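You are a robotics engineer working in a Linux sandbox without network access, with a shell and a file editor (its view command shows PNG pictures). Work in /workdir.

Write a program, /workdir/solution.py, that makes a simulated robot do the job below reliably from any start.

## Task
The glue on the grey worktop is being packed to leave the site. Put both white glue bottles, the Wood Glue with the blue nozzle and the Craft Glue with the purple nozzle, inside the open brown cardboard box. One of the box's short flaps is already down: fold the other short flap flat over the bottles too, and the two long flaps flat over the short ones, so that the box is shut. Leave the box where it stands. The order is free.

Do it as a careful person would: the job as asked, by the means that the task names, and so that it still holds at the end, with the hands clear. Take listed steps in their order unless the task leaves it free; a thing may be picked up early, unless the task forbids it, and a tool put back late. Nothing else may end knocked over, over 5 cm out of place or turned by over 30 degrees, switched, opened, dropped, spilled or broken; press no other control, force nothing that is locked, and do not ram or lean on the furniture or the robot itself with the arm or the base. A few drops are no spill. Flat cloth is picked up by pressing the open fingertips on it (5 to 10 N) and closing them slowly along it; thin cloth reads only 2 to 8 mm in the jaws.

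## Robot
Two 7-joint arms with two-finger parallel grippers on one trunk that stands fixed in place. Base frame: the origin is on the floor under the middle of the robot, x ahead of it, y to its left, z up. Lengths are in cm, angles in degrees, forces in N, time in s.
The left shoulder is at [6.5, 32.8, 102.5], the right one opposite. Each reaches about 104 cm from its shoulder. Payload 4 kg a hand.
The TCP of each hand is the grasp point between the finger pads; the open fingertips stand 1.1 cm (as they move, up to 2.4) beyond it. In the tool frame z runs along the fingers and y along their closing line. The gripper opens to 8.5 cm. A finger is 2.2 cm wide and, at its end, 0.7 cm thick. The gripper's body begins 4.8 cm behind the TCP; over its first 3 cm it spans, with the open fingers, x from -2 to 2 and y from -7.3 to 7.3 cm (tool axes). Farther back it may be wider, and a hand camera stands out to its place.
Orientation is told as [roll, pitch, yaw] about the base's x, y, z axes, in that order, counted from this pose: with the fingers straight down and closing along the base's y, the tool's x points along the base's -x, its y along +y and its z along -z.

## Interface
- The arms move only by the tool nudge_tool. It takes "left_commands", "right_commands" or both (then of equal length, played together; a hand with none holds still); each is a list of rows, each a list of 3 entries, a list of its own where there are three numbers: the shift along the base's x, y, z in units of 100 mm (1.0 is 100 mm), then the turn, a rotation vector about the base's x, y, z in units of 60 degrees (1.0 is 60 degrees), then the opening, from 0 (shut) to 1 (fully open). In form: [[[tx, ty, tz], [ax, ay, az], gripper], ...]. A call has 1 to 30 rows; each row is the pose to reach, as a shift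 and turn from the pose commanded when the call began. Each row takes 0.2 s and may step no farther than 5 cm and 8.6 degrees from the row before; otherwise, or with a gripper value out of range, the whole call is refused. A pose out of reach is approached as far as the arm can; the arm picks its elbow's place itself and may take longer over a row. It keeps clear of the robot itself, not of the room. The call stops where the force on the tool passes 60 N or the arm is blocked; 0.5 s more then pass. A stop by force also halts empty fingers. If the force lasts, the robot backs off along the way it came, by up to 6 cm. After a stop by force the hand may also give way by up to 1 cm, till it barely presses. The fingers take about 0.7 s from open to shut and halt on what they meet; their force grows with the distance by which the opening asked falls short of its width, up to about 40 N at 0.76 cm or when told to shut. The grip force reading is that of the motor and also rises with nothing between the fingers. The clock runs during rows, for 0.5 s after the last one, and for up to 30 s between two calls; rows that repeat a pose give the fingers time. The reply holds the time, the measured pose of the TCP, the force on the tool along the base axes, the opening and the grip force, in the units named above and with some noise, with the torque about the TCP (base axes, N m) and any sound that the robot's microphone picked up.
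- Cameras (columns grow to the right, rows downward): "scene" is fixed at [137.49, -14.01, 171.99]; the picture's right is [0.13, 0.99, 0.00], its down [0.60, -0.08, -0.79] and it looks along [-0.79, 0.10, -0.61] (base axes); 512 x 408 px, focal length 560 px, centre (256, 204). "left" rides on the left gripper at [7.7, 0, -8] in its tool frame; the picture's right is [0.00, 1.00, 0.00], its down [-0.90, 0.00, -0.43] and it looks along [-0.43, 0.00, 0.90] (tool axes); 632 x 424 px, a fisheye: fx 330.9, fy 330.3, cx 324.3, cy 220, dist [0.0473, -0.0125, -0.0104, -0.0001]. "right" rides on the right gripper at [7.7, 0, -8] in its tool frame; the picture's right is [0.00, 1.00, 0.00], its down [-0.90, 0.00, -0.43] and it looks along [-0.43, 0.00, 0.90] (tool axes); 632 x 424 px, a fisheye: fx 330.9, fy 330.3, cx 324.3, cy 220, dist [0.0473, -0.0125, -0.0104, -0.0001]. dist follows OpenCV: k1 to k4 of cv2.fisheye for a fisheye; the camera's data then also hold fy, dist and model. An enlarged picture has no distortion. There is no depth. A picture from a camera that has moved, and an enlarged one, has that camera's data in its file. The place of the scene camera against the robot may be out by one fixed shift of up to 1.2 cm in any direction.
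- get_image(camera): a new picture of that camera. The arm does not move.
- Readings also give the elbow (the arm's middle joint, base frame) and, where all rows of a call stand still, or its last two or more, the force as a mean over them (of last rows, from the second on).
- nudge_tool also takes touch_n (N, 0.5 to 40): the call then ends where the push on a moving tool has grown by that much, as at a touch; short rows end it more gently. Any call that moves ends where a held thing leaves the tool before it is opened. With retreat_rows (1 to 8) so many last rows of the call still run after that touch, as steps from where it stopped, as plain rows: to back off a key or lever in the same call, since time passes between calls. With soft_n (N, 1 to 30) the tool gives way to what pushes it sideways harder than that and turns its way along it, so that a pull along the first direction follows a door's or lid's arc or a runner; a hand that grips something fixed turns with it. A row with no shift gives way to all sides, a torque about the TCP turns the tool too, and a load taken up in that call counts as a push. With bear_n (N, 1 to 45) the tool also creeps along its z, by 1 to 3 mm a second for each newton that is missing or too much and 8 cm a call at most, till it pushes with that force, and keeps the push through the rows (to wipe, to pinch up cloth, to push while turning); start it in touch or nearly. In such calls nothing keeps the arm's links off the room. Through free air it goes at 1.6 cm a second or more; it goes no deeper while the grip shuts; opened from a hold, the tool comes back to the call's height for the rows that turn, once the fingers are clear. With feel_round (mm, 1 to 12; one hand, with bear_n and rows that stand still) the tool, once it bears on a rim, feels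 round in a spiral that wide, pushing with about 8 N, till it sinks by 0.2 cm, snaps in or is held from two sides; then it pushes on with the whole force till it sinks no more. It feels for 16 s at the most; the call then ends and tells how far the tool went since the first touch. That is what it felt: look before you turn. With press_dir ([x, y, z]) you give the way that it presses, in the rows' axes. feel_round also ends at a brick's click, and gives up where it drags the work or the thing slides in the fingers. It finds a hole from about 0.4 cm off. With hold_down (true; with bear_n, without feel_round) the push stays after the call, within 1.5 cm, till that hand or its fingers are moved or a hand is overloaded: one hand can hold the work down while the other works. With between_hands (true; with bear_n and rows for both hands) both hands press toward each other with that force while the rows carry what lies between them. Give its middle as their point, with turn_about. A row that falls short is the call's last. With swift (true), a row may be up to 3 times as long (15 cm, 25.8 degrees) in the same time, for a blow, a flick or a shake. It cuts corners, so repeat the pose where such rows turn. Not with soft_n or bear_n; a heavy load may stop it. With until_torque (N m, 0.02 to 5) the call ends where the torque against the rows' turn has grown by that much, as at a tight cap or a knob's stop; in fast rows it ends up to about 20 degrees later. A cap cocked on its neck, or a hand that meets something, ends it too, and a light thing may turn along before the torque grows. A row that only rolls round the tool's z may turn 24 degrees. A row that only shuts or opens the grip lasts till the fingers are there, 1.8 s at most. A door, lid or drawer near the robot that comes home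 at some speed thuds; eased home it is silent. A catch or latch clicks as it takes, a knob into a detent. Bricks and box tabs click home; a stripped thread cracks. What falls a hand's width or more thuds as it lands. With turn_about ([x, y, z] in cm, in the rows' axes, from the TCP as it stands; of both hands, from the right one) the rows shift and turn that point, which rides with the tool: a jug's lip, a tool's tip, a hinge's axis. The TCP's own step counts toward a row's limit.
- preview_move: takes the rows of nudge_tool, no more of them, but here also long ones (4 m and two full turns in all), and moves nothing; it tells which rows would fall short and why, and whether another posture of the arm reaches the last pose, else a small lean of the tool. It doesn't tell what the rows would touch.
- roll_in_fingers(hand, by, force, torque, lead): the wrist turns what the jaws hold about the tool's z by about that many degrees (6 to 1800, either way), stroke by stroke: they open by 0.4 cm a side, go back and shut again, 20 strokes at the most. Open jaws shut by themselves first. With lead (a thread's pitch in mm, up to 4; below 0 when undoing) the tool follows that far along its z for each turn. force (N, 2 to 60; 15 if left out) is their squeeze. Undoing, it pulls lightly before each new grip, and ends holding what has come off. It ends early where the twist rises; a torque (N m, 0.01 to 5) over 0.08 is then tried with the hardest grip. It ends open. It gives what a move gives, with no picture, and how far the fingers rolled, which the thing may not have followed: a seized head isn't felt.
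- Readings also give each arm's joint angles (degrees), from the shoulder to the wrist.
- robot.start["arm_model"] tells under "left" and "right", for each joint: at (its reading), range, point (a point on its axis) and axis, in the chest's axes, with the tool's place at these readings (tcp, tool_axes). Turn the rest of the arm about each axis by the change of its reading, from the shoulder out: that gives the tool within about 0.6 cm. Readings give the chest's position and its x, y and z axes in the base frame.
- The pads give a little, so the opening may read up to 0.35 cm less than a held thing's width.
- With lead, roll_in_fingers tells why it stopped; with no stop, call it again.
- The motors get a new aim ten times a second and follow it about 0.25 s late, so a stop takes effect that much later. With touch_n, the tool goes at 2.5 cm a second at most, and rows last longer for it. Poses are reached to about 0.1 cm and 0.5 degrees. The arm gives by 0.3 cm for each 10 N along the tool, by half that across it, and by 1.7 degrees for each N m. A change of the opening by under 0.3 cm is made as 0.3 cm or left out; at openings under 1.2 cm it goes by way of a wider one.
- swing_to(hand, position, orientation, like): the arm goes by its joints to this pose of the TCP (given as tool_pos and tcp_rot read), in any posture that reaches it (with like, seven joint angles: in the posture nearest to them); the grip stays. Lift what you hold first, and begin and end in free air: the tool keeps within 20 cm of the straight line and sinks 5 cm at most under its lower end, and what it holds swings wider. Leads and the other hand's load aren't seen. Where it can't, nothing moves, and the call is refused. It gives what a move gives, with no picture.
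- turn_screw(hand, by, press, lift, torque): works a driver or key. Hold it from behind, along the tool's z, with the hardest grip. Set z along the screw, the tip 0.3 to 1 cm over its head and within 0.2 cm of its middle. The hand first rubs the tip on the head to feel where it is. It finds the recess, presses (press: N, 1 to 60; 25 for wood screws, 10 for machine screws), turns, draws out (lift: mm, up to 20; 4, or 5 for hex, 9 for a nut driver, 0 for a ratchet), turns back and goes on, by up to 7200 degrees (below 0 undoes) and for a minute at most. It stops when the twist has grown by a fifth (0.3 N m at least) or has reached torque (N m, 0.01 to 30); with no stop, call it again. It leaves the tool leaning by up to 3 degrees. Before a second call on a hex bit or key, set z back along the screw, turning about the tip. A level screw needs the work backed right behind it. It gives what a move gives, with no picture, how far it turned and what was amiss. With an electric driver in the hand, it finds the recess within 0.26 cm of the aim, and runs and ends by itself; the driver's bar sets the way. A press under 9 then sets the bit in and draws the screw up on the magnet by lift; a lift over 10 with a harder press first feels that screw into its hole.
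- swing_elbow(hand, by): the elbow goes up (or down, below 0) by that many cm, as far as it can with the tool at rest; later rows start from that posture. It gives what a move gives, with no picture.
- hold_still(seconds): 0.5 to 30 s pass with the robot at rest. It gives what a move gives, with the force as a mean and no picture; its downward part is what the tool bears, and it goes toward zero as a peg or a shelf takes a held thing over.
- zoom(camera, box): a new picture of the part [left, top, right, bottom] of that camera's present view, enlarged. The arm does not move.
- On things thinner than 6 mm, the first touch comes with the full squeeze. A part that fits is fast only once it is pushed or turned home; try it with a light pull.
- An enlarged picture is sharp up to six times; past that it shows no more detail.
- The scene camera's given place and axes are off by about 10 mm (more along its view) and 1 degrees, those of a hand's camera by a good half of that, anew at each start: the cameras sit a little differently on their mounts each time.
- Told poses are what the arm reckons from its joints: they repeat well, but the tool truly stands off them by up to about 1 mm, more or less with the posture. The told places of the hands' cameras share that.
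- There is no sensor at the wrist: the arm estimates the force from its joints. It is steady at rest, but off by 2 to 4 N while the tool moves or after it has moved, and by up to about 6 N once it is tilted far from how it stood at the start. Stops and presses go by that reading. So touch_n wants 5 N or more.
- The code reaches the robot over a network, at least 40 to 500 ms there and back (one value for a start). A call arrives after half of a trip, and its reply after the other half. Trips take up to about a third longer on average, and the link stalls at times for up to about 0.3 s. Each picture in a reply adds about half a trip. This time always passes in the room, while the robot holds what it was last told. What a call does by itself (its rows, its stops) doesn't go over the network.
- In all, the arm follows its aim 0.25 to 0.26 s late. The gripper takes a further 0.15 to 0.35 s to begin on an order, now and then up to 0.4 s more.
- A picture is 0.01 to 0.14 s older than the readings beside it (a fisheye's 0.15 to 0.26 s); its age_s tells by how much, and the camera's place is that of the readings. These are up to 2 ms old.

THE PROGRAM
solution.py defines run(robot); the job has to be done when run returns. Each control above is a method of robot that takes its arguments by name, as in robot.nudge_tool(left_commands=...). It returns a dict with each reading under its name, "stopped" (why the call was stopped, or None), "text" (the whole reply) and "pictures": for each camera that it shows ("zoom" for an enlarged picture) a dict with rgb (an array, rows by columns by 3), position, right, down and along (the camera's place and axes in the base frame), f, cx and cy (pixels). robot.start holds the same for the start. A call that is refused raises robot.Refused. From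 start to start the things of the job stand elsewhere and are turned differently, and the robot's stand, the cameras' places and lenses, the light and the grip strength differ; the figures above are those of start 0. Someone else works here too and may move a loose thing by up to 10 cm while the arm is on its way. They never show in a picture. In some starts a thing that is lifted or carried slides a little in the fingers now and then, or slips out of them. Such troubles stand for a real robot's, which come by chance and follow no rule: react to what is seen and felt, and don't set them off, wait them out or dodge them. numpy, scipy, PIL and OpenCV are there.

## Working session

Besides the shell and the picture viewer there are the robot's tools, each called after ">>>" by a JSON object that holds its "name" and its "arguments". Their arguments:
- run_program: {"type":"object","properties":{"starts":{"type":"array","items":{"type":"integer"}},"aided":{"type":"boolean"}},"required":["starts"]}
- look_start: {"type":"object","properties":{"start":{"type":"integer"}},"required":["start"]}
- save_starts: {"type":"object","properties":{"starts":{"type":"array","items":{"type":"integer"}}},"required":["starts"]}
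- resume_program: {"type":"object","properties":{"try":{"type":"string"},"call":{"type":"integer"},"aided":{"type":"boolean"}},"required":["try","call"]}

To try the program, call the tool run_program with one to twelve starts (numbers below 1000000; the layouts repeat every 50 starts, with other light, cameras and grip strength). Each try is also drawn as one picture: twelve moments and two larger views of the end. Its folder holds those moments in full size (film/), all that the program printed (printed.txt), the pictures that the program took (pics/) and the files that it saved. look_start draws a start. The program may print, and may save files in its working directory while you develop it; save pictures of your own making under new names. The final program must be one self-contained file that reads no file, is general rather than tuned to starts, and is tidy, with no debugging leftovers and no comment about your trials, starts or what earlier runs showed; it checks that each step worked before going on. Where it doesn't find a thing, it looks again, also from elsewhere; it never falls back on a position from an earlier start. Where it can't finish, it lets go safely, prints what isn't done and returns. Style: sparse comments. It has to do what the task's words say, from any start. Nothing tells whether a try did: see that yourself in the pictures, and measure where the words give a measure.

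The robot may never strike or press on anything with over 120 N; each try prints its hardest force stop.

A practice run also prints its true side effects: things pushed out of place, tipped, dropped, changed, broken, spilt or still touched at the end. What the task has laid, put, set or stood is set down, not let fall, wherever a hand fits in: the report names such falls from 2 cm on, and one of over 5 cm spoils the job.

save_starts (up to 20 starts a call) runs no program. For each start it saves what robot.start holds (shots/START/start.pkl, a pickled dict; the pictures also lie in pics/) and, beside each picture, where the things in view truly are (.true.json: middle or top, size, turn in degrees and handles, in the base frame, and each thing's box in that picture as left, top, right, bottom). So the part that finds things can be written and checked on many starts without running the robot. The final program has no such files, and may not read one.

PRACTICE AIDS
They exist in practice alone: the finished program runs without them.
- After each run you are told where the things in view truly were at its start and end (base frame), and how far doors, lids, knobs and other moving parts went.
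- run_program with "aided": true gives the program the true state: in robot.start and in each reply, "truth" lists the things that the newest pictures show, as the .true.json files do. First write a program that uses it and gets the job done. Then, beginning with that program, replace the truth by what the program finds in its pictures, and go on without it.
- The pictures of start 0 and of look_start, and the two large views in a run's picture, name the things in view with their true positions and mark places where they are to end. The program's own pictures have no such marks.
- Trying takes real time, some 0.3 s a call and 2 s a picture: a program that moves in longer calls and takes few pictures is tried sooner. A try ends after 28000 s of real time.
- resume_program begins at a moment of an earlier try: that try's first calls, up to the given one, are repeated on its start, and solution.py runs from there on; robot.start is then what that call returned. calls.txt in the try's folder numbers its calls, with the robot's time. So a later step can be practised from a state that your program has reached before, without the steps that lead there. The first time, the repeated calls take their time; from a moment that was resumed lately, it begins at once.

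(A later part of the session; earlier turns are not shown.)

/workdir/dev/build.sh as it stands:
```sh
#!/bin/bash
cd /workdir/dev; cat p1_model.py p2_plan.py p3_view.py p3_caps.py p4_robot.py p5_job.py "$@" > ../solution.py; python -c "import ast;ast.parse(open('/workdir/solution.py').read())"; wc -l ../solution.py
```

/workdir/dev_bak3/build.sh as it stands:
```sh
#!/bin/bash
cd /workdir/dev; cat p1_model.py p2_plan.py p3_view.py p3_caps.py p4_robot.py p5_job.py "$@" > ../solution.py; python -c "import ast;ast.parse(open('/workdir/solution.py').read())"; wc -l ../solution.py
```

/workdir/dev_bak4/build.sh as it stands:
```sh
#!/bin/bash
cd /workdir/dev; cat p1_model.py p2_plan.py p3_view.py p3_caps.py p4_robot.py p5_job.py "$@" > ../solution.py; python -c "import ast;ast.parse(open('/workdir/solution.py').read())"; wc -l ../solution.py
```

>>> {"name": "run_program", "arguments": {"starts": [1565,1530], "aided": true}}

```text
start 1565: the program ran to its end; ended at 983 s after 391 calls; force stops 0; side effects: none; picture: runs/036_start1565/film.png
truly, at the start (base frame, cm): glue bottle middle [59.2, 57.7, 98.7], turned -81.0 degrees; cardboard box middle [67.1, 11.9, 101.3], turned 110.0 degrees; glue bottle middle [56.1, -18.7, 98.7], turned 13.0 degrees; cardboard box right flap middle [59.4, 32.7, 118.7], turned to 30.1 degrees (shut -90.0, open 60.0); cardboard box back flap middle [49.7, 5.5, 118.0], turned to 45.2 degrees (shut -90.0, open 60.0); cardboard box front flap middle [84.5, 18.3, 118.0], turned to 45.2 degrees (shut -90.0, open 60.0)
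truly, at the end (base frame, cm): cardboard box middle [67.1, 11.9, 101.3], turned 110.0 degrees; cardboard box right flap middle [63.0, 23.0, 112.7], turned to -90.0 degrees (shut -90.0, open 60.0); cardboard box back flap middle [60.6, 9.5, 113.2], turned to -90.0 degrees (shut -90.0, open 60.0); cardboard box front flap middle [73.6, 14.3, 113.2], turned to -90.0 degrees (shut -90.0, open 60.0)
truly, parts that move: cardboard box right flap turns from -90 (shut) to 60 (open) degrees: 30.1 at the start, -90 to 35.9 on the way, -90 at the end; cardboard box back flap turns from -90 (shut) to 60 (open) degrees: 45.2 at the start, -90 to 45.7 on the way, -90 at the end; cardboard box front flap turns from -90 (shut) to 60 (open) degrees: 45.2 at the start, -90 to 45.8 on the way, -90 at the end; cardboard box left flap turns from -90 (shut) to 60 (open) degrees: -90 at the start, -90 to -90 on the way, -90 at the end; cordless glue gun trigger slides from 0 (shut) to 16 (open) mm: -0 at the start, -0 to -0 on the way, -0 at the end; cordless glue gun switch slides from 0 (shut) to 12 (open) mm: 0 at the start, 0 to 0 on the way, 0 at the end; cordless brad nailer safety nose slides from 0 (shut) to 8 (open) mm: -0 at the start, -0 to -0 on the way, -0 at the end; sealant gun trigger slides from 0 (shut) to 28 (open) mm: -0 at the start, -0 to -0 on the way, -0 at the end
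Both bottles are in the box and it is shut.
982s/2901s f0l*>-35:0.00 | KNOCKED | BOX 1 [ 67.2  12.  110.3  30.   45.4  44.6 -90. ] > [42.1  0.   0. ] true [67.1, 11.9] 110.0 [-35.7, 45.3, 45.3] | settled [ 67.2  12.  110.3 -35.   45.4  44.6 -90. ] false alarms 0 | f0r*>35:0.01 | Wl:3/0.34 | STOP stopped in row 3 (left hand): the held thing left the tool; the commanded pose is now the measured one call 91 | TROUBLE the Wood Glue was gripped badly call 92 | GONE W [ 59.2  57.8 106.6] pic 38 | FALL W [46 -8  3] | BOX 1 [ 67.2  12.  110.3  35.   45.4  44.6 -90. ] > [22.3  0.   0. ] true [67.1, 11.9] 110.0 [35.9, 45.4, 45.4] | settled [ 67.2  12.  110.3  35.   45.4  44.6 -90. ] false alarms 1 | Wl:3/0.33 | STOP stopped in row 16 (left hand): the held thing left the tool; the commanded pose is now the measured one call 140 | FALL W [32 -9 35] | located Wood Glue True [47.7 49.  92.5][-98  18   0] | Wl-up-STAGE:3/0.50 | STOP stopped in row 19 (left hand): the held thing left the tool; the commanded pose is now the measured one call 164 | FALL W [39  1  3] | located Wood Glue True [61.8 35.9 92.5][ 54 -84   0] | Wl-up-STAGE:3/0.71 | STOP stopped in row 3 (left hand): the held thing left the tool; the commanded pose is now the measured one call 184 | FALL W [38 -1  5] | located Wood Glue True [59.3 34.8 92.6][ 47 -88   0] | Wl-DRAG:0/0.04 | located Wood Glue True [59.8 40.3 92.4][ 50 -86   0] | Wl-up-STAGE:1/0.05 | Wl:3/0.41 | BOX 2 [ 67.2  12.  110.3  35.   45.4  44.6 -90. ] > [37.2  0.   0. ] true [67.1, 11.9] 110.0 [35.9, 45.4, 45.4] | TROUBLE a flap may have been knocked call 250 | settled [ 67.2  12.  110.3  35.   45.4  44.6 -90. ] false alarms 2 | Wl:3/0.36 | Cr:2/0.33 | f0l>-90:0.01 | SKIPPED 1 | BOX 2 [ 67.2  12.  110.3 -90.  -90.   44.6 -90. ] > [ 0.  74.8  0. ] true [67.1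, 11.9] 110.0 [-90.0, 45.7, 45.7] | settled [ 67.2  12.  110.3 -90.   45.   44.6 -90. ] false alarms 2 | f1l>-90:0.04 | f2l>-90:0.50

start 1530: the program ran to its end; ended at 473 s after 199 calls; force stops 0; side effects: none; picture: runs/036_start1530/film.png
truly, at the start (base frame, cm): glue bottle middle [59.3, 53.9, 98.7], turned -99.0 degrees; cardboard box middle [68.3, 10.3, 101.3], turned -66.0 degrees; glue bottle middle [57.0, -44.0, 98.7], turned 35.0 degrees; cardboard box right flap middle [77.2, -10.0, 118.7], turned to 30.1 degrees (shut -90.0, open 60.0); cardboard box back flap middle [85.3, 17.7, 118.0], turned to 45.2 degrees (shut -90.0, open 60.0); cardboard box front flap middle [51.3, 2.9, 118.0], turned to 45.2 degrees (shut -90.0, open 60.0)
truly, at the end (base frame, cm): cardboard box middle [68.3, 10.3, 101.3], turned -66.0 degrees; cardboard box right flap middle [73.1, -0.5, 112.7], turned to -90.0 degrees (shut -90.0, open 60.0); cardboard box back flap middle [74.6, 13.1, 113.2], turned to -90.0 degrees (shut -90.0, open 60.0); cardboard box front flap middle [62.0, 7.5, 113.2], turned to -90.0 degrees (shut -90.0, open 60.0); cardboard box left flap middle [63.5, 21.2, 112.7], turned to -90.0 degrees (shut -90.0, open 60.0)
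truly, parts that move: cardboard box right flap turns from -90 (shut) to 60 (open) degrees: 30.1 at the start, -90 to 35.3 on the way, -90 at the end; cardboard box back flap turns from -90 (shut) to 60 (open) degrees: 45.2 at the start, -90 to 45.8 on the way, -90 at the end; cardboard box front flap turns from -90 (shut) to 60 (open) degrees: 45.2 at the start, -90 to 45.6 on the way, -90 at the end; cardboard box left flap turns from -90 (shut) to 60 (open) degrees: -90 at the start, -90 to -90 on the way, -90 at the end; moisture meter switch slides from 0 (shut) to 12 (open) mm: 0 at the start, 0 to 0 on the way, 0 at the end; cordless brad nailer safety nose slides from 0 (shut) to 8 (open) mm: -0 at the start, -0 to -0 on the way, -0 at the end; cordless glue gun trigger slides from 0 (shut) to 16 (open) mm: -0 at the start, -0 to -0 on the way, -0 at the end; sealant gun trigger slides from 0 (shut) to 28 (open) mm: -0 at the start, -0 to -0 on the way, -0 at the end
Both bottles are in the box and it is shut.
473s/1496s f0r>-35:0.01 | KNOCKED | BOX 1 [ 68.7  10.4 -66.4  30.   44.3  45.7 -90. ] > [79.7  0.   0. ] true [68.3, 10.3] -66.0 [-35.7, 45.3, 45.3, -90.0] | settled [ 68.7  10.4 -66.4 -35.   44.3  45.7 -90. ] false alarms 0 | f0r*>35:0.00 | Wl:2/0.16 | Cr:3/0.38 | f0r>-90:0.08 | SKIPPED 2 | BOX 2 [ 68.7  10.4 -66.4 -90.   44.3 -90.  -90. ] > [  0.    0.  132.2] true [68.3, 10.3] -66.0 [-90.0, 45.6, 45.6, -90.0] | settled [ 68.7  10.4 -66.4 -90.   44.3  45.  -90. ] false alarms 0 | f2l>-90:0.01 | f1l>-90:0.49
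```

```bash
cd /workdir/dev; ./build.sh; md5sum ../solution.py; grep -n "pickle\|open(\|truth\|development\|print(" ../solution.py; echo ---; grep -n "#" ../solution.py | grep -v -- "-------" | cut -c1-170; awk 'length>120' ../solution.py | wc -l; python -m pyflakes ../solution.py 2>&1 | head -5
unset NOPACK; (python mock.py 0 $(seq 0 2 49) > /tmp/a.txt 2>&1 & python mock.py 0 $(seq 1 2 49) > /tmp/b.txt 2>&1; wait); sort -n /tmp/a.txt /tmp/b.txt | grep -c " ok "; sort -n /tmp/a.txt /tmp/b.txt | grep "FAIL\|T\[\|Error\|DROP"
```

```text
2155 ../solution.py
9cd86e53b6cd42805c058385311dc61b  ../solution.py
2153:            print(f"Stopped: {trouble}.")
2155:    print("Not done: " + "; ".join(undone) + "." if undone else "Both bottles are in the box and it is shut.")
---
20:STRETCH = 71.1  # farthest that a wrist gets from its shoulder
27:# direction from the box's middle, hinge distance, hinge height, half width, length
541:    # a goal that is tight itself cannot be reached with the usual margins
678:            # over the worktop, away from its edge, in case it slips
713:        # near a straight wrist the arm's way is hard to foresee
853:    LEEWAY = 1.25  # flaps give way, so the limits need not be kept as strictly as elsewhere
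881:        # the finger comes in from beside the edge that it is to cross
952:    least = np.interp(lab[..., 0], [58, 72, 90], [0.14, 0.09, 0.06])  # brightly lit cardboard pales
1051:        # the rim and the seams show as edges however the flaps stand, so what lines up with them proves nothing
1204:BOTTLES = {"Wood Glue": -82.0, "Craft Glue": -52.0}  # hue of the cap
1205:# the rims that outline cap and nozzle: height, radius, and how far back the neck lets them show
1222:        # the cap may go on where it fades into shadow or passes behind something
1235:        rims[2] -= np.clip(0.01 * self.distance - 0.15, 0, 0.5) * axes[:, None]  # blur eats the thin tip
1362:    # the worktop's known height takes out the small turn between the two views
1484:            # a stop well above that height may be no more than a waver of the force reading
1579:        # a flap that is seen edge-on or in shadow is easily misread, so a few views only raise a doubt
1601:VIEW_ANGLES = ((32, 0), (45, 40), (45, -40), (15, 0))  # from straight down, and to the side
1628:        if self.box is None:  # keep above everywhere that it might be
1788:                # one that fell into the box and shows nowhere is taken to lie under the folded flap
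0
python3.13: No module named pyflakes
Still running in the background as job /tmp/bash_jobs.1000/7aac2543eeea (pid 11337).
```

```bash
cd /workdir; md5sum solution.py; wc -l solution.py; ls /tmp/bash_jobs.1000/7aac2543eeea; cat /tmp/bash_jobs.1000/7aac2543eeea/rc 2>/dev/null; grep -c " ok " /tmp/a.txt /tmp/b.txt; grep "FAIL\|T\[\|Error\|DROP" /tmp/a.txt /tmp/b.txt | head -20; tail -n 3 /tmp/a.txt /tmp/b.txt
```

```text
9cd86e53b6cd42805c058385311dc61b  solution.py
2155 solution.py
pid
rc
stderr
stdout
waiter
1
/tmp/a.txt:25
/tmp/b.txt:25
==> /tmp/a.txt <==
44 ok 248s/34 Wl:STAGE1/0.56 Wl:3/0.61 Cr:3/0.68 f0 f1 f2
46 ok 224s/34 Wl:5/0.65 Cr:6/0.75 f0 f1 f2
48 ok 222s/18 Wl:2/0.31 Cr:2/0.46 f0 f2 f1

==> /tmp/b.txt <==
45 ok 279s/44 Wl:3/0.33 Cl:3/0.33 f1r>58:0/0.00 f0l*>-20:11/0.58 f0 f2 f1
47 ok 229s/26 Wl:2/0.48 Cr:3/0.39 f0 f2 f1
49 ok 224s/24 Wl:2/0.43 Cr:3/0.29 f0 f2 f1
```

>>> {"name": "run_program", "arguments": {"starts": [2003,2006,2002,2016,2015,2030,2043,2017,2025,2001,2011,2045]}}

```text
start 2003: the program ran to its end; ended at 295 s after 137 calls; force stops 0; side effects: none; picture: runs/037_start2003/film.png
truly, at the start (base frame, cm): glue bottle middle [92.9, 34.2, 98.7], turned -70.0 degrees; cardboard box middle [71.0, 2.6, 101.3], turned -87.0 degrees; glue bottle middle [95.5, -41.9, 98.7], turned 41.0 degrees; cardboard box right flap middle [72.3, -19.5, 118.7], turned to 30.1 degrees (shut -90.0, open 60.0); cardboard box back flap middle [89.5, 3.7, 118.0], turned to 45.2 degrees (shut -90.0, open 60.0); cardboard box front flap middle [52.5, 1.5, 118.0], turned to 45.2 degrees (shut -90.0, open 60.0); cardboard box left flap middle [70.3, 14.4, 112.7], turned to -90.0 degrees (shut -90.0, open 60.0)
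truly, at the end (base frame, cm): cardboard box middle [71.0, 2.6, 101.3], turned -87.0 degrees; cardboard box right flap middle [71.7, -9.2, 112.7], turned to -90.0 degrees (shut -90.0, open 60.0); cardboard box back flap middle [77.9, 3.0, 113.2], turned to -90.0 degrees (shut -90.0, open 60.0); cardboard box front flap middle [64.1, 2.2, 113.2], turned to -90.0 degrees (shut -90.0, open 60.0); cardboard box left flap middle [70.3, 14.4, 112.7], turned to -90.0 degrees (shut -90.0, open 60.0)
truly, parts that move: cardboard box right flap turns from -90 (shut) to 60 (open) degrees: 30.1 at the start, -90 to 30.1 on the way, -90 at the end; cardboard box back flap turns from -90 (shut) to 60 (open) degrees: 45.2 at the start, -90 to 45.7 on the way, -90 at the end; cardboard box front flap turns from -90 (shut) to 60 (open) degrees: 45.2 at the start, -90 to 45.4 on the way, -90 at the end; cardboard box left flap turns from -90 (shut) to 60 (open) degrees: -90 at the start, -90 to -90 on the way, -90 at the end; cordless brad nailer safety nose slides from 0 (shut) to 8 (open) mm: -0 at the start, -0 to -0 on the way, -0 at the end; cordless glue gun trigger slides from 0 (shut) to 16 (open) mm: -0 at the start, -0 to -0 on the way, -0 at the end; cordless glue gun switch slides from 0 (shut) to 12 (open) mm: 0 at the start, 0 to 0 on the way, 0 at the end; cordless glue gun stick slides from 0 (shut) to 55 (open) mm: -0 at the start, -0 to -0 on the way, -0 at the end
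Both bottles are in the box and it is shut.

start 2006: the program ran to its end; ended at 443 s after 174 calls; force stops 0; side effects: none; picture: runs/037_start2006/film.png
truly, at the start (base frame, cm): glue bottle middle [58.4, 57.3, 98.7], turned 60.0 degrees; cardboard box middle [70.9, 13.6, 101.3], turned -1.0 degrees; glue bottle middle [61.3, -13.1, 98.7], turned -164.0 degrees; cardboard box right flap middle [93.0, 13.0, 118.7], turned to 30.1 degrees (shut -90.0, open 60.0); cardboard box back flap middle [71.4, 32.1, 118.0], turned to 45.2 degrees (shut -90.0, open 60.0); cardboard box front flap middle [70.4, -4.9, 118.0], turned to 45.2 degrees (shut -90.0, open 60.0)
truly, at the end (base frame, cm): cardboard box middle [70.9, 13.7, 101.3], turned -1.0 degrees; cardboard box right flap middle [82.8, 13.4, 112.7], turned to -90.0 degrees (shut -90.0, open 60.0); cardboard box back flap middle [71.1, 20.6, 113.2], turned to -90.0 degrees (shut -90.0, open 60.0); cardboard box front flap middle [70.8, 6.8, 113.2], turned to -90.0 degrees (shut -90.0, open 60.0); cardboard box left flap middle [59.1, 13.9, 112.7], turned to -90.0 degrees (shut -90.0, open 60.0)
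truly, parts that move: cardboard box right flap turns from -90 (shut) to 60 (open) degrees: 30.1 at the start, -90 to 30.2 on the way, -90 at the end; cardboard box back flap turns from -90 (shut) to 60 (open) degrees: 45.2 at the start, -90 to 60 on the way, -90 at the end; cardboard box front flap turns from -90 (shut) to 60 (open) degrees: 45.2 at the start, -90 to 59.9 on the way, -90 at the end; cardboard box left flap turns from -90 (shut) to 60 (open) degrees: -90 at the start, -90 to -90 on the way, -90 at the end; cordless brad nailer safety nose slides from 0 (shut) to 8 (open) mm: -0 at the start, -0 to -0 on the way, -0 at the end; cordless glue gun trigger slides from 0 (shut) to 16 (open) mm: -0 at the start, -0 to -0 on the way, -0 at the end; cordless glue gun switch slides from 0 (shut) to 12 (open) mm: 0 at the start, 0 to 0 on the way, 0 at the end; sealant gun trigger slides from 0 (shut) to 28 (open) mm: -0 at the start, -0 to -0 on the way, -0 at the end
Both bottles are in the box and it is shut.

start 2002: the program ran to its end; ended at 487 s after 172 calls; force stops 0; side effects: none; picture: runs/037_start2002/film.png
truly, at the start (base frame, cm): glue bottle middle [60.0, 45.9, 98.7], turned 145.0 degrees; cardboard box middle [70.5, 12.0, 101.3], turned -1.0 degrees; glue bottle middle [90.0, -37.0, 98.7], turned 49.0 degrees; cardboard box right flap middle [92.6, 11.5, 118.7], turned to 30.1 degrees (shut -90.0, open 60.0); cardboard box back flap middle [70.9, 30.5, 118.0], turned to 45.2 degrees (shut -90.0, open 60.0); cardboard box front flap middle [70.1, -6.5, 118.0], turned to 45.2 degrees (shut -90.0, open 60.0)
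truly, at the end (base frame, cm): cardboard box middle [70.5, 12.1, 101.3], turned -1.0 degrees; cardboard box back flap middle [70.7, 19.0, 113.2], turned to -90.0 degrees (shut -90.0, open 60.0); cardboard box front flap middle [70.4, 5.2, 113.2], turned to -90.0 degrees (shut -90.0, open 60.0); cardboard box left flap middle [58.7, 12.3, 112.7], turned to -90.0 degrees (shut -90.0, open 60.0)
truly, parts that move: cardboard box right flap turns from -90 (shut) to 60 (open) degrees: 30.1 at the start, -90 to 30.2 on the way, -90 at the end; cardboard box back flap turns from -90 (shut) to 60 (open) degrees: 45.2 at the start, -90 to 60 on the way, -90 at the end; cardboard box front flap turns from -90 (shut) to 60 (open) degrees: 45.2 at the start, -90 to 60 on the way, -90 at the end; cardboard box left flap turns from -90 (shut) to 60 (open) degrees: -90 at the start, -90 to -90 on the way, -90 at the end; cordless brad nailer safety nose slides from 0 (shut) to 8 (open) mm: -0 at the start, -0 to -0 on the way, -0 at the end; cordless glue gun trigger slides from 0 (shut) to 16 (open) mm: -0 at the start, -0 to -0 on the way, -0 at the end; cordless glue gun switch slides from 0 (shut) to 12 (open) mm: 0 at the start, 0 to 0 on the way, 0 at the end; sealant gun trigger slides from 0 (shut) to 28 (open) mm: -0 at the start, -0 to -0 on the way, -0 at the end
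Both bottles are in the box and it is shut.

start 2016: the program ran to its end; ended at 381 s after 174 calls; force stops 0; side effects: none; picture: runs/037_start2016/film.png
truly, at the start (base frame, cm): glue bottle middle [89.5, 29.9, 98.7], turned 159.0 degrees; cardboard box middle [68.3, 8.6, 101.3], turned 88.0 degrees; glue bottle middle [84.3, -40.4, 98.7], turned 100.0 degrees; cardboard box right flap middle [69.0, 30.7, 118.7], turned to 30.1 degrees (shut -90.0, open 60.0); cardboard box back flap middle [49.8, 9.2, 118.0], turned to 45.2 degrees (shut -90.0, open 60.0); cardboard box front flap middle [86.8, 8.0, 118.0], turned to 45.2 degrees (shut -90.0, open 60.0); cardboard box left flap middle [67.9, -3.2, 112.7], turned to -90.0 degrees (shut -90.0, open 60.0)
truly, at the end (base frame, cm): glue bottle middle [75.3, 6.5, 99.3], turned 151.0 degrees; cardboard box middle [68.3, 8.6, 101.3], turned 88.0 degrees; cardboard box right flap middle [68.7, 20.4, 112.7], turned to -90.0 degrees (shut -90.0, open 60.0); cardboard box back flap middle [61.4, 8.8, 113.2], turned to -90.0 degrees (shut -90.0, open 60.0); cardboard box front flap middle [75.2, 8.4, 113.2], turned to -90.0 degrees (shut -90.0, open 60.0)
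truly, parts that move: cardboard box right flap turns from -90 (shut) to 60 (open) degrees: 30.1 at the start, -90 to 30.1 on the way, -90 at the end; cardboard box back flap turns from -90 (shut) to 60 (open) degrees: 45.2 at the start, -90 to 45.4 on the way, -90 at the end; cardboard box front flap turns from -90 (shut) to 60 (open) degrees: 45.2 at the start, -90 to 45.5 on the way, -90 at the end; cardboard box left flap turns from -90 (shut) to 60 (open) degrees: -90 at the start, -90 to -90 on the way, -90 at the end; cordless brad nailer safety nose slides from 0 (shut) to 8 (open) mm: -0 at the start, -0 to -0 on the way, -0 at the end; cordless glue gun trigger slides from 0 (shut) to 16 (open) mm: -0 at the start, -0 to -0 on the way, -0 at the end; cordless glue gun switch slides from 0 (shut) to 12 (open) mm: 0 at the start, 0 to 0 on the way, 0 at the end; sealant gun trigger slides from 0 (shut) to 28 (open) mm: -0 at the start, -0 to -0 on the way, -0 at the end
Both bottles are in the box and it is shut.

start 2015: the program ran to its end; ended at 328 s after 136 calls; force stops 0; side effects: none; picture: runs/037_start2015/film.png
truly, at the start (base frame, cm): glue bottle middle [59.2, 57.7, 98.7], turned -81.0 degrees; cardboard box middle [67.1, 11.9, 101.3], turned 110.0 degrees; glue bottle middle [56.1, -18.7, 98.7], turned 13.0 degrees; cardboard box right flap middle [59.4, 32.7, 118.7], turned to 30.1 degrees (shut -90.0, open 60.0); cardboard box back flap middle [49.7, 5.5, 118.0], turned to 45.2 degrees (shut -90.0, open 60.0); cardboard box front flap middle [84.5, 18.3, 118.0], turned to 45.2 degrees (shut -90.0, open 60.0)
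truly, at the end (base frame, cm): cardboard box middle [67.1, 11.9, 101.3], turned 110.0 degrees; cardboard box right flap middle [63.0, 23.0, 112.7], turned to -90.0 degrees (shut -90.0, open 60.0); cardboard box back flap middle [60.6, 9.5, 113.2], turned to -90.0 degrees (shut -90.0, open 60.0); cardboard box front flap middle [73.6, 14.3, 113.2], turned to -90.0 degrees (shut -90.0, open 60.0)
truly, parts that move: cardboard box right flap turns from -90 (shut) to 60 (open) degrees: 30.1 at the start, -90 to 30.1 on the way, -90 at the end; cardboard box back flap turns from -90 (shut) to 60 (open) degrees: 45.2 at the start, -90 to 45.4 on the way, -90 at the end; cardboard box front flap turns from -90 (shut) to 60 (open) degrees: 45.2 at the start, -90 to 45.6 on the way, -90 at the end; cardboard box left flap turns from -90 (shut) to 60 (open) degrees: -90 at the start, -90 to -90 on the way, -90 at the end; cordless brad nailer safety nose slides from 0 (shut) to 8 (open) mm: -0 at the start, -0 to -0 on the way, -0 at the end; cordless glue gun trigger slides from 0 (shut) to 16 (open) mm: -0 at the start, -0 to -0 on the way, -0 at the end; sealant gun rod slides from 0 (shut) to 135 (open) mm: 0 at the start, 0 to 0 on the way, 0 at the end; cordless brad nailer trigger slides from 0 (shut) to 7 (open) mm: -0 at the start, -0 to -0 on the way, -0 at the end
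Both bottles are in the box and it is shut.

start 2030: the program ran to its end; ended at 302 s after 135 calls; force stops 0; side effects: none; picture: runs/037_start2030/film.png
truly, at the start (base frame, cm): glue bottle middle [59.3, 53.9, 98.7], turned -99.0 degrees; cardboard box middle [68.3, 10.3, 101.3], turned -66.0 degrees; glue bottle middle [57.0, -44.0, 98.7], turned 35.0 degrees; cardboard box right flap middle [77.2, -10.0, 118.7], turned to 30.1 degrees (shut -90.0, open 60.0); cardboard box back flap middle [85.3, 17.7, 118.0], turned to 45.2 degrees (shut -90.0, open 60.0); cardboard box front flap middle [51.3, 2.9, 118.0], turned to 45.2 degrees (shut -90.0, open 60.0)
truly, at the end (base frame, cm): cardboard box middle [68.3, 10.3, 101.3], turned -66.0 degrees; cardboard box right flap middle [73.1, -0.5, 112.7], turned to -90.0 degrees (shut -90.0, open 60.0); cardboard box back flap middle [74.6, 13.1, 113.2], turned to -90.0 degrees (shut -90.0, open 60.0); cardboard box front flap middle [62.0, 7.5, 113.2], turned to -90.0 degrees (shut -90.0, open 60.0); cardboard box left flap middle [63.5, 21.2, 112.7], turned to -90.0 degrees (shut -90.0, open 60.0)
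truly, parts that move: cardboard box right flap turns from -90 (shut) to 60 (open) degrees: 30.1 at the start, -90 to 30.1 on the way, -90 at the end; cardboard box back flap turns from -90 (shut) to 60 (open) degrees: 45.2 at the start, -90 to 45.8 on the way, -90 at the end; cardboard box front flap turns from -90 (shut) to 60 (open) degrees: 45.2 at the start, -90 to 45.4 on the way, -90 at the end; cardboard box left flap turns from -90 (shut) to 60 (open) degrees: -90 at the start, -90 to -90 on the way, -90 at the end; cordless brad nailer safety nose slides from 0 (shut) to 8 (open) mm: -0 at the start, -0 to -0 on the way, -0 at the end; cordless glue gun trigger slides from 0 (shut) to 16 (open) mm: -0 at the start, -0 to -0 on the way, -0 at the end; moisture meter switch slides from 0 (shut) to 12 (open) mm: 0 at the start, 0 to 0 on the way, 0 at the end; cordless brad nailer trigger slides from 0 (shut) to 7 (open) mm: -0 at the start, -0 to -0 on the way, -0 at the end
Both bottles are in the box and it is shut.

start 2043: the program ran to its end; ended at 434 s after 176 calls; force stops 0; side effects: none; picture: runs/037_start2043/film.png
truly, at the start (base frame, cm): glue bottle middle [80.8, 38.3, 98.7], turned 57.0 degrees; cardboard box middle [68.4, 8.7, 101.3], turned 9.0 degrees; glue bottle middle [77.3, -24.6, 98.7], turned -42.0 degrees; cardboard box right flap middle [90.3, 12.1, 118.7], turned to 30.1 degrees (shut -90.0, open 60.0); cardboard box back flap middle [65.5, 27.0, 118.0], turned to 45.2 degrees (shut -90.0, open 60.0); cardboard box front flap middle [71.3, -9.6, 118.0], turned to 45.2 degrees (shut -90.0, open 60.0); cardboard box left flap middle [56.7, 6.9, 112.7], turned to -90.0 degrees (shut -90.0, open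 60.0)
truly, at the end (base frame, cm): glue bottle middle [81.1, 4.0, 99.3], turned 40.0 degrees; cardboard box middle [68.4, 8.7, 101.3], turned 9.0 degrees; cardboard box right flap middle [80.1, 10.5, 112.7], turned to -90.0 degrees (shut -90.0, open 60.0); cardboard box back flap middle [67.3, 15.5, 113.2], turned to -90.0 degrees (shut -90.0, open 60.0); cardboard box front flap middle [69.5, 1.9, 113.2], turned to -90.0 degrees (shut -90.0, open 60.0)
truly, parts that move: cardboard box right flap turns from -90 (shut) to 60 (open) degrees: 30.1 at the start, -90 to 30.2 on the way, -90 at the end; cardboard box back flap turns from -90 (shut) to 60 (open) degrees: 45.2 at the start, -90 to 60 on the way, -90 at the end; cardboard box front flap turns from -90 (shut) to 60 (open) degrees: 45.2 at the start, -90 to 45.8 on the way, -90 at the end; cardboard box left flap turns from -90 (shut) to 60 (open) degrees: -90 at the start, -90 to -90 on the way, -90 at the end; cordless glue gun trigger slides from 0 (shut) to 16 (open) mm: -0 at the start, -0 to -0 on the way, -0 at the end; cordless brad nailer safety nose slides from 0 (shut) to 8 (open) mm: -0 at the start, -0 to -0 on the way, -0 at the end; cordless glue gun switch slides from 0 (shut) to 12 (open) mm: 0 at the start, 0 to 0 on the way, 0 at the end; sealant gun rod slides from 0 (shut) to 135 (open) mm: 0 at the start, 0 to 0 on the way, 0 at the end
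Both bottles are in the box and it is shut.

start 2017: the program ran to its end; ended at 521 s after 196 calls; force stops 0; side effects: none; picture: runs/037_start2017/film.png
truly, at the start (base frame, cm): glue bottle middle [90.5, -21.5, 98.7], turned 22.0 degrees; cardboard box middle [59.8, -33.0, 101.3], turned 51.0 degrees; glue bottle middle [7.9, -74.7, 98.7], turned 158.0 degrees; cardboard box right flap middle [73.6, -15.7, 118.7], turned to 30.1 degrees (shut -90.0, open 60.0); cardboard box back flap middle [45.3, -21.4, 118.0], turned to 45.2 degrees (shut -90.0, open 60.0); cardboard box front flap middle [74.3, -44.5, 118.0], turned to 45.2 degrees (shut -90.0, open 60.0); cardboard box left flap middle [52.4, -42.2, 112.7], turned to -90.0 degrees (shut -90.0, open 60.0)
truly, at the end (base frame, cm): cardboard box middle [59.8, -33.0, 101.3], turned 51.0 degrees; glue bottle middle [62.9, -27.3, 99.3], turned -171.0 degrees; cardboard box right flap middle [67.2, -23.7, 112.7], turned to -90.0 degrees (shut -90.0, open 60.0); cardboard box back flap middle [54.4, -28.6, 113.2], turned to -90.0 degrees (shut -90.0, open 60.0); cardboard box front flap middle [65.2, -37.3, 113.2], turned to -90.0 degrees (shut -90.0, open 60.0); cardboard box left flap middle [52.4, -42.2, 112.7], turned to -90.0 degrees (shut -90.0, open 60.0)
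truly, parts that move: cardboard box right flap turns from -90 (shut) to 60 (open) degrees: 30.1 at the start, -90 to 30.1 on the way, -90 at the end; cardboard box back flap turns from -90 (shut) to 60 (open) degrees: 45.2 at the start, -90 to 45.4 on the way, -90 at the end; cardboard box front flap turns from -90 (shut) to 60 (open) degrees: 45.2 at the start, -90 to 45.6 on the way, -90 at the end; cardboard box left flap turns from -90 (shut) to 60 (open) degrees: -90 at the start, -90 to -90 on the way, -90 at the end; sealant gun trigger slides from 0 (shut) to 28 (open) mm: -0 at the start, -0 to -0 on the way, -0 at the end; cordless glue gun trigger slides from 0 (shut) to 16 (open) mm: -0 at the start, -0 to -0 on the way, -0 at the end; cordless glue gun switch slides from 0 (shut) to 12 (open) mm: 0 at the start, 0 to 0 on the way, 0 at the end; sealant gun rod slides from 0 (shut) to 135 (open) mm: 0 at the start, 0 to 0 on the way, 0 at the end
Both bottles are in the box and it is shut.

start 2025: the program ran to its end; ended at 549 s after 229 calls; force stops 0; side effects: none; picture: runs/037_start2025/film.png
truly, at the start (base frame, cm): glue bottle middle [16.7, 71.7, 98.7], turned -43.0 degrees; cardboard box middle [48.3, 48.9, 101.3], turned 157.0 degrees; glue bottle middle [74.8, 6.8, 98.7], turned -150.0 degrees; cardboard box right flap middle [27.9, 57.4, 118.7], turned to 30.1 degrees (shut -90.0, open 60.0); cardboard box back flap middle [41.2, 31.8, 118.0], turned to 45.2 degrees (shut -90.0, open 60.0); cardboard box front flap middle [55.4, 66.0, 118.0], turned to 45.2 degrees (shut -90.0, open 60.0); cardboard box left flap middle [59.2, 44.3, 112.7], turned to -90.0 degrees (shut -90.0, open 60.0); sealant gun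 trigger middle [53.7, 84.4, 91.8], slid to -0.0 (shut 0.0, open 2.8); sealant gun middle [63.5, 77.4, 92.1], turned 45.0 degrees
truly, at the end (base frame, cm): cardboard box middle [48.3, 48.9, 101.3], turned 157.0 degrees; cardboard box right flap middle [37.4, 53.4, 112.7], turned to -90.0 degrees (shut -90.0, open 60.0); cardboard box back flap middle [45.6, 42.5, 113.2], turned to -90.0 degrees (shut -90.0, open 60.0); cardboard box front flap middle [50.9, 55.2, 113.2], turned to -90.0 degrees (shut -90.0, open 60.0)
truly, parts that move: cardboard box right flap turns from -90 (shut) to 60 (open) degrees: 30.1 at the start, -90 to 30.1 on the way, -90 at the end; cardboard box back flap turns from -90 (shut) to 60 (open) degrees: 45.2 at the start, -90 to 45.4 on the way, -90 at the end; cardboard box front flap turns from -90 (shut) to 60 (open) degrees: 45.2 at the start, -90 to 45.6 on the way, -90 at the end; cardboard box left flap turns from -90 (shut) to 60 (open) degrees: -90 at the start, -90 to -90 on the way, -90 at the end; sealant gun trigger slides from 0 (shut) to 28 (open) mm: -0 at the start, -0 to -0 on the way, -0 at the end; sealant gun rod slides from 0 (shut) to 135 (open) mm: 0 at the start, 0 to 0 on the way, 0 at the end; cordless glue gun trigger slides from 0 (shut) to 16 (open) mm: -0 at the start, -0 to -0 on the way, -0 at the end; moisture meter switch slides from 0 (shut) to 12 (open) mm: 0 at the start, 0 to 0 on the way, 0 at the end
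Both bottles are in the box and it is shut.

start 2001: the program ran to its end; ended at 470 s after 161 calls; force stops 0; side effects: none; picture: runs/037_start2001/film.png
truly, at the start (base frame, cm): glue bottle middle [79.4, 36.6, 98.7], turned -167.0 degrees; cardboard box middle [73.3, 3.7, 101.3], turned -10.0 degrees; glue bottle middle [91.9, -23.3, 98.7], turned -138.0 degrees; cardboard box right flap middle [95.1, 0.0, 118.7], turned to 30.1 degrees (shut -90.0, open 60.0); cardboard box back flap middle [76.4, 22.0, 118.0], turned to 45.2 degrees (shut -90.0, open 60.0); cardboard box front flap middle [70.2, -14.6, 118.0], turned to 45.2 degrees (shut -90.0, open 60.0); cardboard box left flap middle [61.6, 5.7, 112.7], turned to -90.0 degrees (shut -90.0, open 60.0)
truly, at the end (base frame, cm): cardboard box middle [73.3, 3.7, 101.3], turned -9.0 degrees; cardboard box right flap middle [85.0, 1.8, 112.7], turned to -90.0 degrees (shut -90.0, open 60.0); cardboard box back flap middle [74.4, 10.5, 113.2], turned to -90.0 degrees (shut -90.0, open 60.0); cardboard box front flap middle [72.2, -3.1, 113.2], turned to -90.0 degrees (shut -90.0, open 60.0)
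truly, parts that move: cardboard box right flap turns from -90 (shut) to 60 (open) degrees: 30.1 at the start, -90 to 30.2 on the way, -90 at the end; cardboard box back flap turns from -90 (shut) to 60 (open) degrees: 45.2 at the start, -90 to 45.8 on the way, -90 at the end; cardboard box front flap turns from -90 (shut) to 60 (open) degrees: 45.2 at the start, -90 to 60 on the way, -90 at the end; cardboard box left flap turns from -90 (shut) to 60 (open) degrees: -90 at the start, -90 to -90 on the way, -90 at the end; cordless glue gun trigger slides from 0 (shut) to 16 (open) mm: -0 at the start, -0 to -0 on the way, -0 at the end; sealant gun trigger slides from 0 (shut) to 28 (open) mm: -0 at the start, -0 to -0 on the way, -0 at the end; sealant gun rod slides from 0 (shut) to 135 (open) mm: 0 at the start, 0 to 0 on the way, 0 at the end; cordless brad nailer safety nose slides from 0 (shut) to 8 (open) mm: -0 at the start, -0 to -0 on the way, -0 at the end
Both bottles are in the box and it is shut.

start 2011: the program ran to its end; ended at 308 s after 137 calls; force stops 0; side effects: none; picture: runs/037_start2011/film.png
truly, at the start (base frame, cm): glue bottle middle [60.0, 48.4, 98.7], turned 87.0 degrees; cardboard box middle [68.0, 8.1, 101.3], turned 98.0 degrees; glue bottle middle [71.9, -52.7, 98.7], turned -22.0 degrees; cardboard box right flap middle [64.9, 30.0, 118.7], turned to 30.1 degrees (shut -90.0, open 60.0); cardboard box back flap middle [49.7, 5.5, 118.0], turned to 45.2 degrees (shut -90.0, open 60.0); cardboard box front flap middle [86.3, 10.7, 118.0], turned to 45.2 degrees (shut -90.0, open 60.0); cardboard box left flap middle [69.7, -3.6, 112.7], turned to -90.0 degrees (shut -90.0, open 60.0)
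truly, at the end (base frame, cm): cardboard box middle [68.0, 8.1, 101.3], turned 98.0 degrees; cardboard box right flap middle [66.3, 19.8, 112.7], turned to -90.0 degrees (shut -90.0, open 60.0); cardboard box back flap middle [61.2, 7.1, 113.2], turned to -90.0 degrees (shut -90.0, open 60.0); cardboard box front flap middle [74.8, 9.1, 113.2], turned to -90.0 degrees (shut -90.0, open 60.0)
truly, parts that move: cardboard box right flap turns from -90 (shut) to 60 (open) degrees: 30.1 at the start, -90 to 30.1 on the way, -90 at the end; cardboard box back flap turns from -90 (shut) to 60 (open) degrees: 45.2 at the start, -90 to 45.4 on the way, -90 at the end; cardboard box front flap turns from -90 (shut) to 60 (open) degrees: 45.2 at the start, -90 to 45.6 on the way, -90 at the end; cardboard box left flap turns from -90 (shut) to 60 (open) degrees: -90 at the start, -90 to -90 on the way, -90 at the end; cordless glue gun trigger slides from 0 (shut) to 16 (open) mm: -0 at the start, -0 to -0 on the way, -0 at the end; cordless brad nailer safety nose slides from 0 (shut) to 8 (open) mm: -0 at the start, -0 to -0 on the way, -0 at the end; sealant gun trigger slides from 0 (shut) to 28 (open) mm: -0 at the start, -0 to -0 on the way, -0 at the end; sealant gun rod slides from 0 (shut) to 135 (open) mm: 0 at the start, 0 to 0 on the way, 0 at the end
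Both bottles are in the box and it is shut.

start 2045: the program ran to its end; ended at 422 s after 166 calls; force stops 0; side effects: none; picture: runs/037_start2045/film.png
truly, at the start (base frame, cm): glue bottle middle [63.0, 54.8, 98.7], turned 12.0 degrees; cardboard box middle [65.0, 25.6, 101.3], turned 3.0 degrees; glue bottle middle [60.3, -31.3, 98.7], turned 28.0 degrees; cardboard box right flap middle [87.1, 26.8, 118.7], turned to 30.1 degrees (shut -90.0, open 60.0); cardboard box back flap middle [64.0, 44.1, 118.0], turned to 45.2 degrees (shut -90.0, open 60.0); cardboard box front flap middle [66.0, 7.1, 118.0], turned to 45.2 degrees (shut -90.0, open 60.0)
truly, at the end (base frame, cm): cardboard box middle [65.0, 25.6, 101.3], turned 3.0 degrees; cardboard box right flap middle [76.8, 26.2, 112.7], turned to -90.0 degrees (shut -90.0, open 60.0); cardboard box back flap middle [64.7, 32.5, 113.2], turned to -90.0 degrees (shut -90.0, open 60.0); cardboard box front flap middle [65.3, 18.7, 113.2], turned to -90.0 degrees (shut -90.0, open 60.0); cardboard box left flap middle [53.2, 25.0, 112.7], turned to -90.0 degrees (shut -90.0, open 60.0)
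truly, parts that move: cardboard box right flap turns from -90 (shut) to 60 (open) degrees: 30.1 at the start, -90 to 30.2 on the way, -90 at the end; cardboard box back flap turns from -90 (shut) to 60 (open) degrees: 45.2 at the start, -90 to 60 on the way, -90 at the end; cardboard box front flap turns from -90 (shut) to 60 (open) degrees: 45.2 at the start, -90 to 45.6 on the way, -90 at the end; cardboard box left flap turns from -90 (shut) to 60 (open) degrees: -90 at the start, -90 to -90 on the way, -90 at the end; cordless brad nailer safety nose slides from 0 (shut) to 8 (open) mm: -0 at the start, -0 to -0 on the way, -0 at the end; cordless glue gun trigger slides from 0 (shut) to 16 (open) mm: -0 at the start, -0 to -0 on the way, -0 at the end; cordless glue gun switch slides from 0 (shut) to 12 (open) mm: 0 at the start, 0 to 0 on the way, 0 at the end; sealant gun rod slides from 0 (shut) to 135 (open) mm: 0 at the start, 0 to 0 on the way, 0 at the end
Both bottles are in the box and it is shut.
```

```bash
cd /workdir/dev; md5sum ../solution.py; cat t_check.py; echo -----; cat t_after.py; echo -----; python t_check.py ../runs/037_start*; cp /tmp/m.png /tmp/m037.png; for d in ../runs/037_start*; do echo "== $d"; cat $d/printed.txt; done
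```

```text
9cd86e53b6cd42805c058385311dc61b  ../solution.py
from common import *
g=load(['p1_model','p2_plan','p3_view','p3_caps']); globals().update(g)
tiles=[]
for d in sys.argv[1:]:
    n=int(d.split('start')[1]); b,_=truth(n%50); box=Box(*b); M={c:np.zeros(6) for c in CAMERAS}; best={}
    calls=[l.split() for l in open(d+'/calls.txt')]; holds=[(c[0],c[1]) for c in calls if c[-1]=='hold_still']
    for f in sorted(glob.glob(d+'/pics/*_left.json')+glob.glob(d+'/pics/*_right.json')):
        p=json.load(open(f)); L=box.local(np.array(p['position']))
        if not((np.abs(L[:2])<BOX_HALF+8).all() and L[2]<40): continue
        p['rgb']=cv2.imread(f[:-4]+'png')[:,:,::-1].copy(); v=View(p,'left',M,np.array([[0,0,0,1.]]))
        for name in BOTTLES:
            for sc,bt in sightings(name,[v],box)[:1]:
                if sc>.8 and box.holds(bt.cap) and bt.cap[2]<106 and sc>best.get(name,(0,))[0]: best[name]=(sc,bt,v,os.path.basename(f))
    print(n,'holds',holds,[(k[0],box.local(x[1].cap).round(1).tolist(),'up' if x[1].standing() else 'lying',x[3][:3]) for k,x in best.items()])
    for name in BOTTLES:
        t=cv2.resize(best[name][2].rgb,(212,142),interpolation=cv2.INTER_AREA) if name in best else np.zeros((142,212,3),np.uint8)
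        t=np.uint8(255*(t/255.)**.7); cv2.putText(t,str(n),(3,16),0,.55,(255,255,0),2); tiles.append(t)
while len(tiles)%6: tiles.append(tiles[0]*0)
cv2.imwrite('/tmp/m.png',np.vstack([np.hstack(tiles[i:i+6]) for i in range(0,len(tiles),6)])[:,:,::-1])
-----
from common import *
tiles=[]
for d in sys.argv[1:]:
    calls=[l.split() for l in open(d+'/calls.txt')]; n=d.split('start')[1]
    files=[f for f in sorted(glob.glob(d+'/pics/*.png')) if not os.path.basename(f).startswith('000')]
    shots=[int(c[0]) for c in calls if c[-1]=='get_image']; assert len(shots)==len(files)
    for c in calls:
        if c[-1]!='hold_still': continue
        k=int(c[0]); print(n,k,' '.join(x[-1][:5]+'@'+x[1] for x in calls[k-4:k+8]))
        after=[(s,f) for s,f in zip(shots,files) if s>k]
        sc=[x for x in after if 'scene' in x[1]][0]; hs=[x for x in after if 'scene' not in x[1]][0]
        for s,f in (sc,hs):
            t=cv2.resize(cv2.imread(f),(320,240),interpolation=cv2.INTER_AREA); cv2.putText(t,'%s hold %d pic %d'%(n,k,s),(3,16),0,.5,(0,255,255),2); tiles.append(t)
while len(tiles)%4: tiles.append(tiles[0]*0)
cv2.imwrite('/tmp/m.png',np.vstack([np.hstack(tiles[i:i+4]) for i in range(0,len(tiles),4)]))
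-----
2001 holds [] [('W', [12.0, -7.2, 14.6], 'up', '085'), ('C', [11.1, 6.2, 14.6], 'up', '116')]
2002 holds [] [('W', [11.7, 6.9, 14.5], 'up', '083'), ('C', [12.0, -2.7, 14.7], 'up', '114')]
2003 holds [] [('W', [10.5, 6.2, 14.5], 'up', '083'), ('C', [-0.6, 3.3, 14.9], 'up', '111')]
2006 holds [] [('W', [12.0, 6.6, 14.5], 'up', '083'), ('C', [12.4, -2.0, 14.6], 'up', '114')]
2011 holds [] [('W', [-0.3, -7.5, 14.6], 'up', '084'), ('C', [6.9, 0.5, 14.8], 'up', '113')]
2015 holds [] [('W', [12.1, -6.8, 14.7], 'up', '083'), ('C', [6.4, 1.7, 14.5], 'up', '114')]
2016 holds [('71', '129.4')] [('W', [-2.3, -7.5, 14.5], 'up', '125'), ('C', [7.3, 0.4, 15.5], 'up', '152')]
2017 holds [('69', '166.4')] [('W', [11.6, -6.5, 14.3], 'up', '154'), ('C', [5.8, 1.6, 14.4], 'up', '180')]
2025 holds [('54', '112.6'), ('110', '228.2')] [('W', [11.5, -6.7, 14.5], 'up', '110'), ('C', [2.6, 0.5, 14.5], 'up', '211')]
2030 holds [] [('W', [11.7, 6.5, 14.7], 'up', '083'), ('C', [3.3, 2.2, 14.5], 'up', '111')]
2043 holds [] [('W', [11.4, -7.0, 15.0], 'up', '083'), ('C', [10.3, 4.3, 15.4], 'up', '113')]
2045 holds [] [('W', [11.9, 6.9, 15.3], 'up', '120'), ('C', [11.8, -6.3, 15.0], 'up', '120')]
== ../runs/037_start2001
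Both bottles are in the box and it is shut.
== ../runs/037_start2002
Both bottles are in the box and it is shut.
== ../runs/037_start2003
Both bottles are in the box and it is shut.
== ../runs/037_start2006
Both bottles are in the box and it is shut.
== ../runs/037_start2011
Both bottles are in the box and it is shut.
== ../runs/037_start2015
Both bottles are in the box and it is shut.
== ../runs/037_start2016
Both bottles are in the box and it is shut.
== ../runs/037_start2017
Both bottles are in the box and it is shut.
== ../runs/037_start2025
Both bottles are in the box and it is shut.
== ../runs/037_start2030
Both bottles are in the box and it is shut.
== ../runs/037_start2043
Both bottles are in the box and it is shut.
== ../runs/037_start2045
Both bottles are in the box and it is shut.
```

```bash
cd /workdir/dev; python t_after.py ../runs/037_start2016 ../runs/037_start2017 ../runs/037_start2025; cp /tmp/m.png /tmp/m037_after.png
python - <<'E'
import cv2,glob,numpy as np,os
ds=sorted(glob.glob('/workdir/runs/037_start*'))
print(sorted(os.listdir(ds[0]+'/film')))
E
```

```text
2016 71 nudge@124.9 nudge@126.3 nudge@127.7 hold_@129.4 nudge@131.2 nudge@136.5 swing@138.9 get_i@139.1 get_i@139.7 nudge@142.5 get_i@142.6 nudge@144.0
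2017 69 nudge@161.2 nudge@162.8 nudge@164.6 hold_@166.4 nudge@169.2 nudge@171.0 nudge@175.5 nudge@179.3 nudge@183.5 nudge@185.3 nudge@187.2 get_i@187.5
2025 54 get_i@107.3 nudge@109.3 nudge@110.9 hold_@112.6 nudge@113.6 nudge@114.9 nudge@116.6 nudge@118.2 get_i@118.4 nudge@121.8 get_i@122.0 get_i@122.6
2025 110 get_i@224.0 get_i@224.2 nudge@226.6 hold_@228.2 nudge@230.1 nudge@235.1 swing@237.6 get_i@237.8 get_i@238.4 nudge@243.3 get_i@243.4 nudge@244.8
['00_0s.png', '01_34s.png', '02_76s.png', '03_95s.png', '04_144s.png', '05_202s.png', '06_271s.png', '07_321s.png', '08_379s.png', '09_413s.png', '10_446s.png', '11_470s.png']
```

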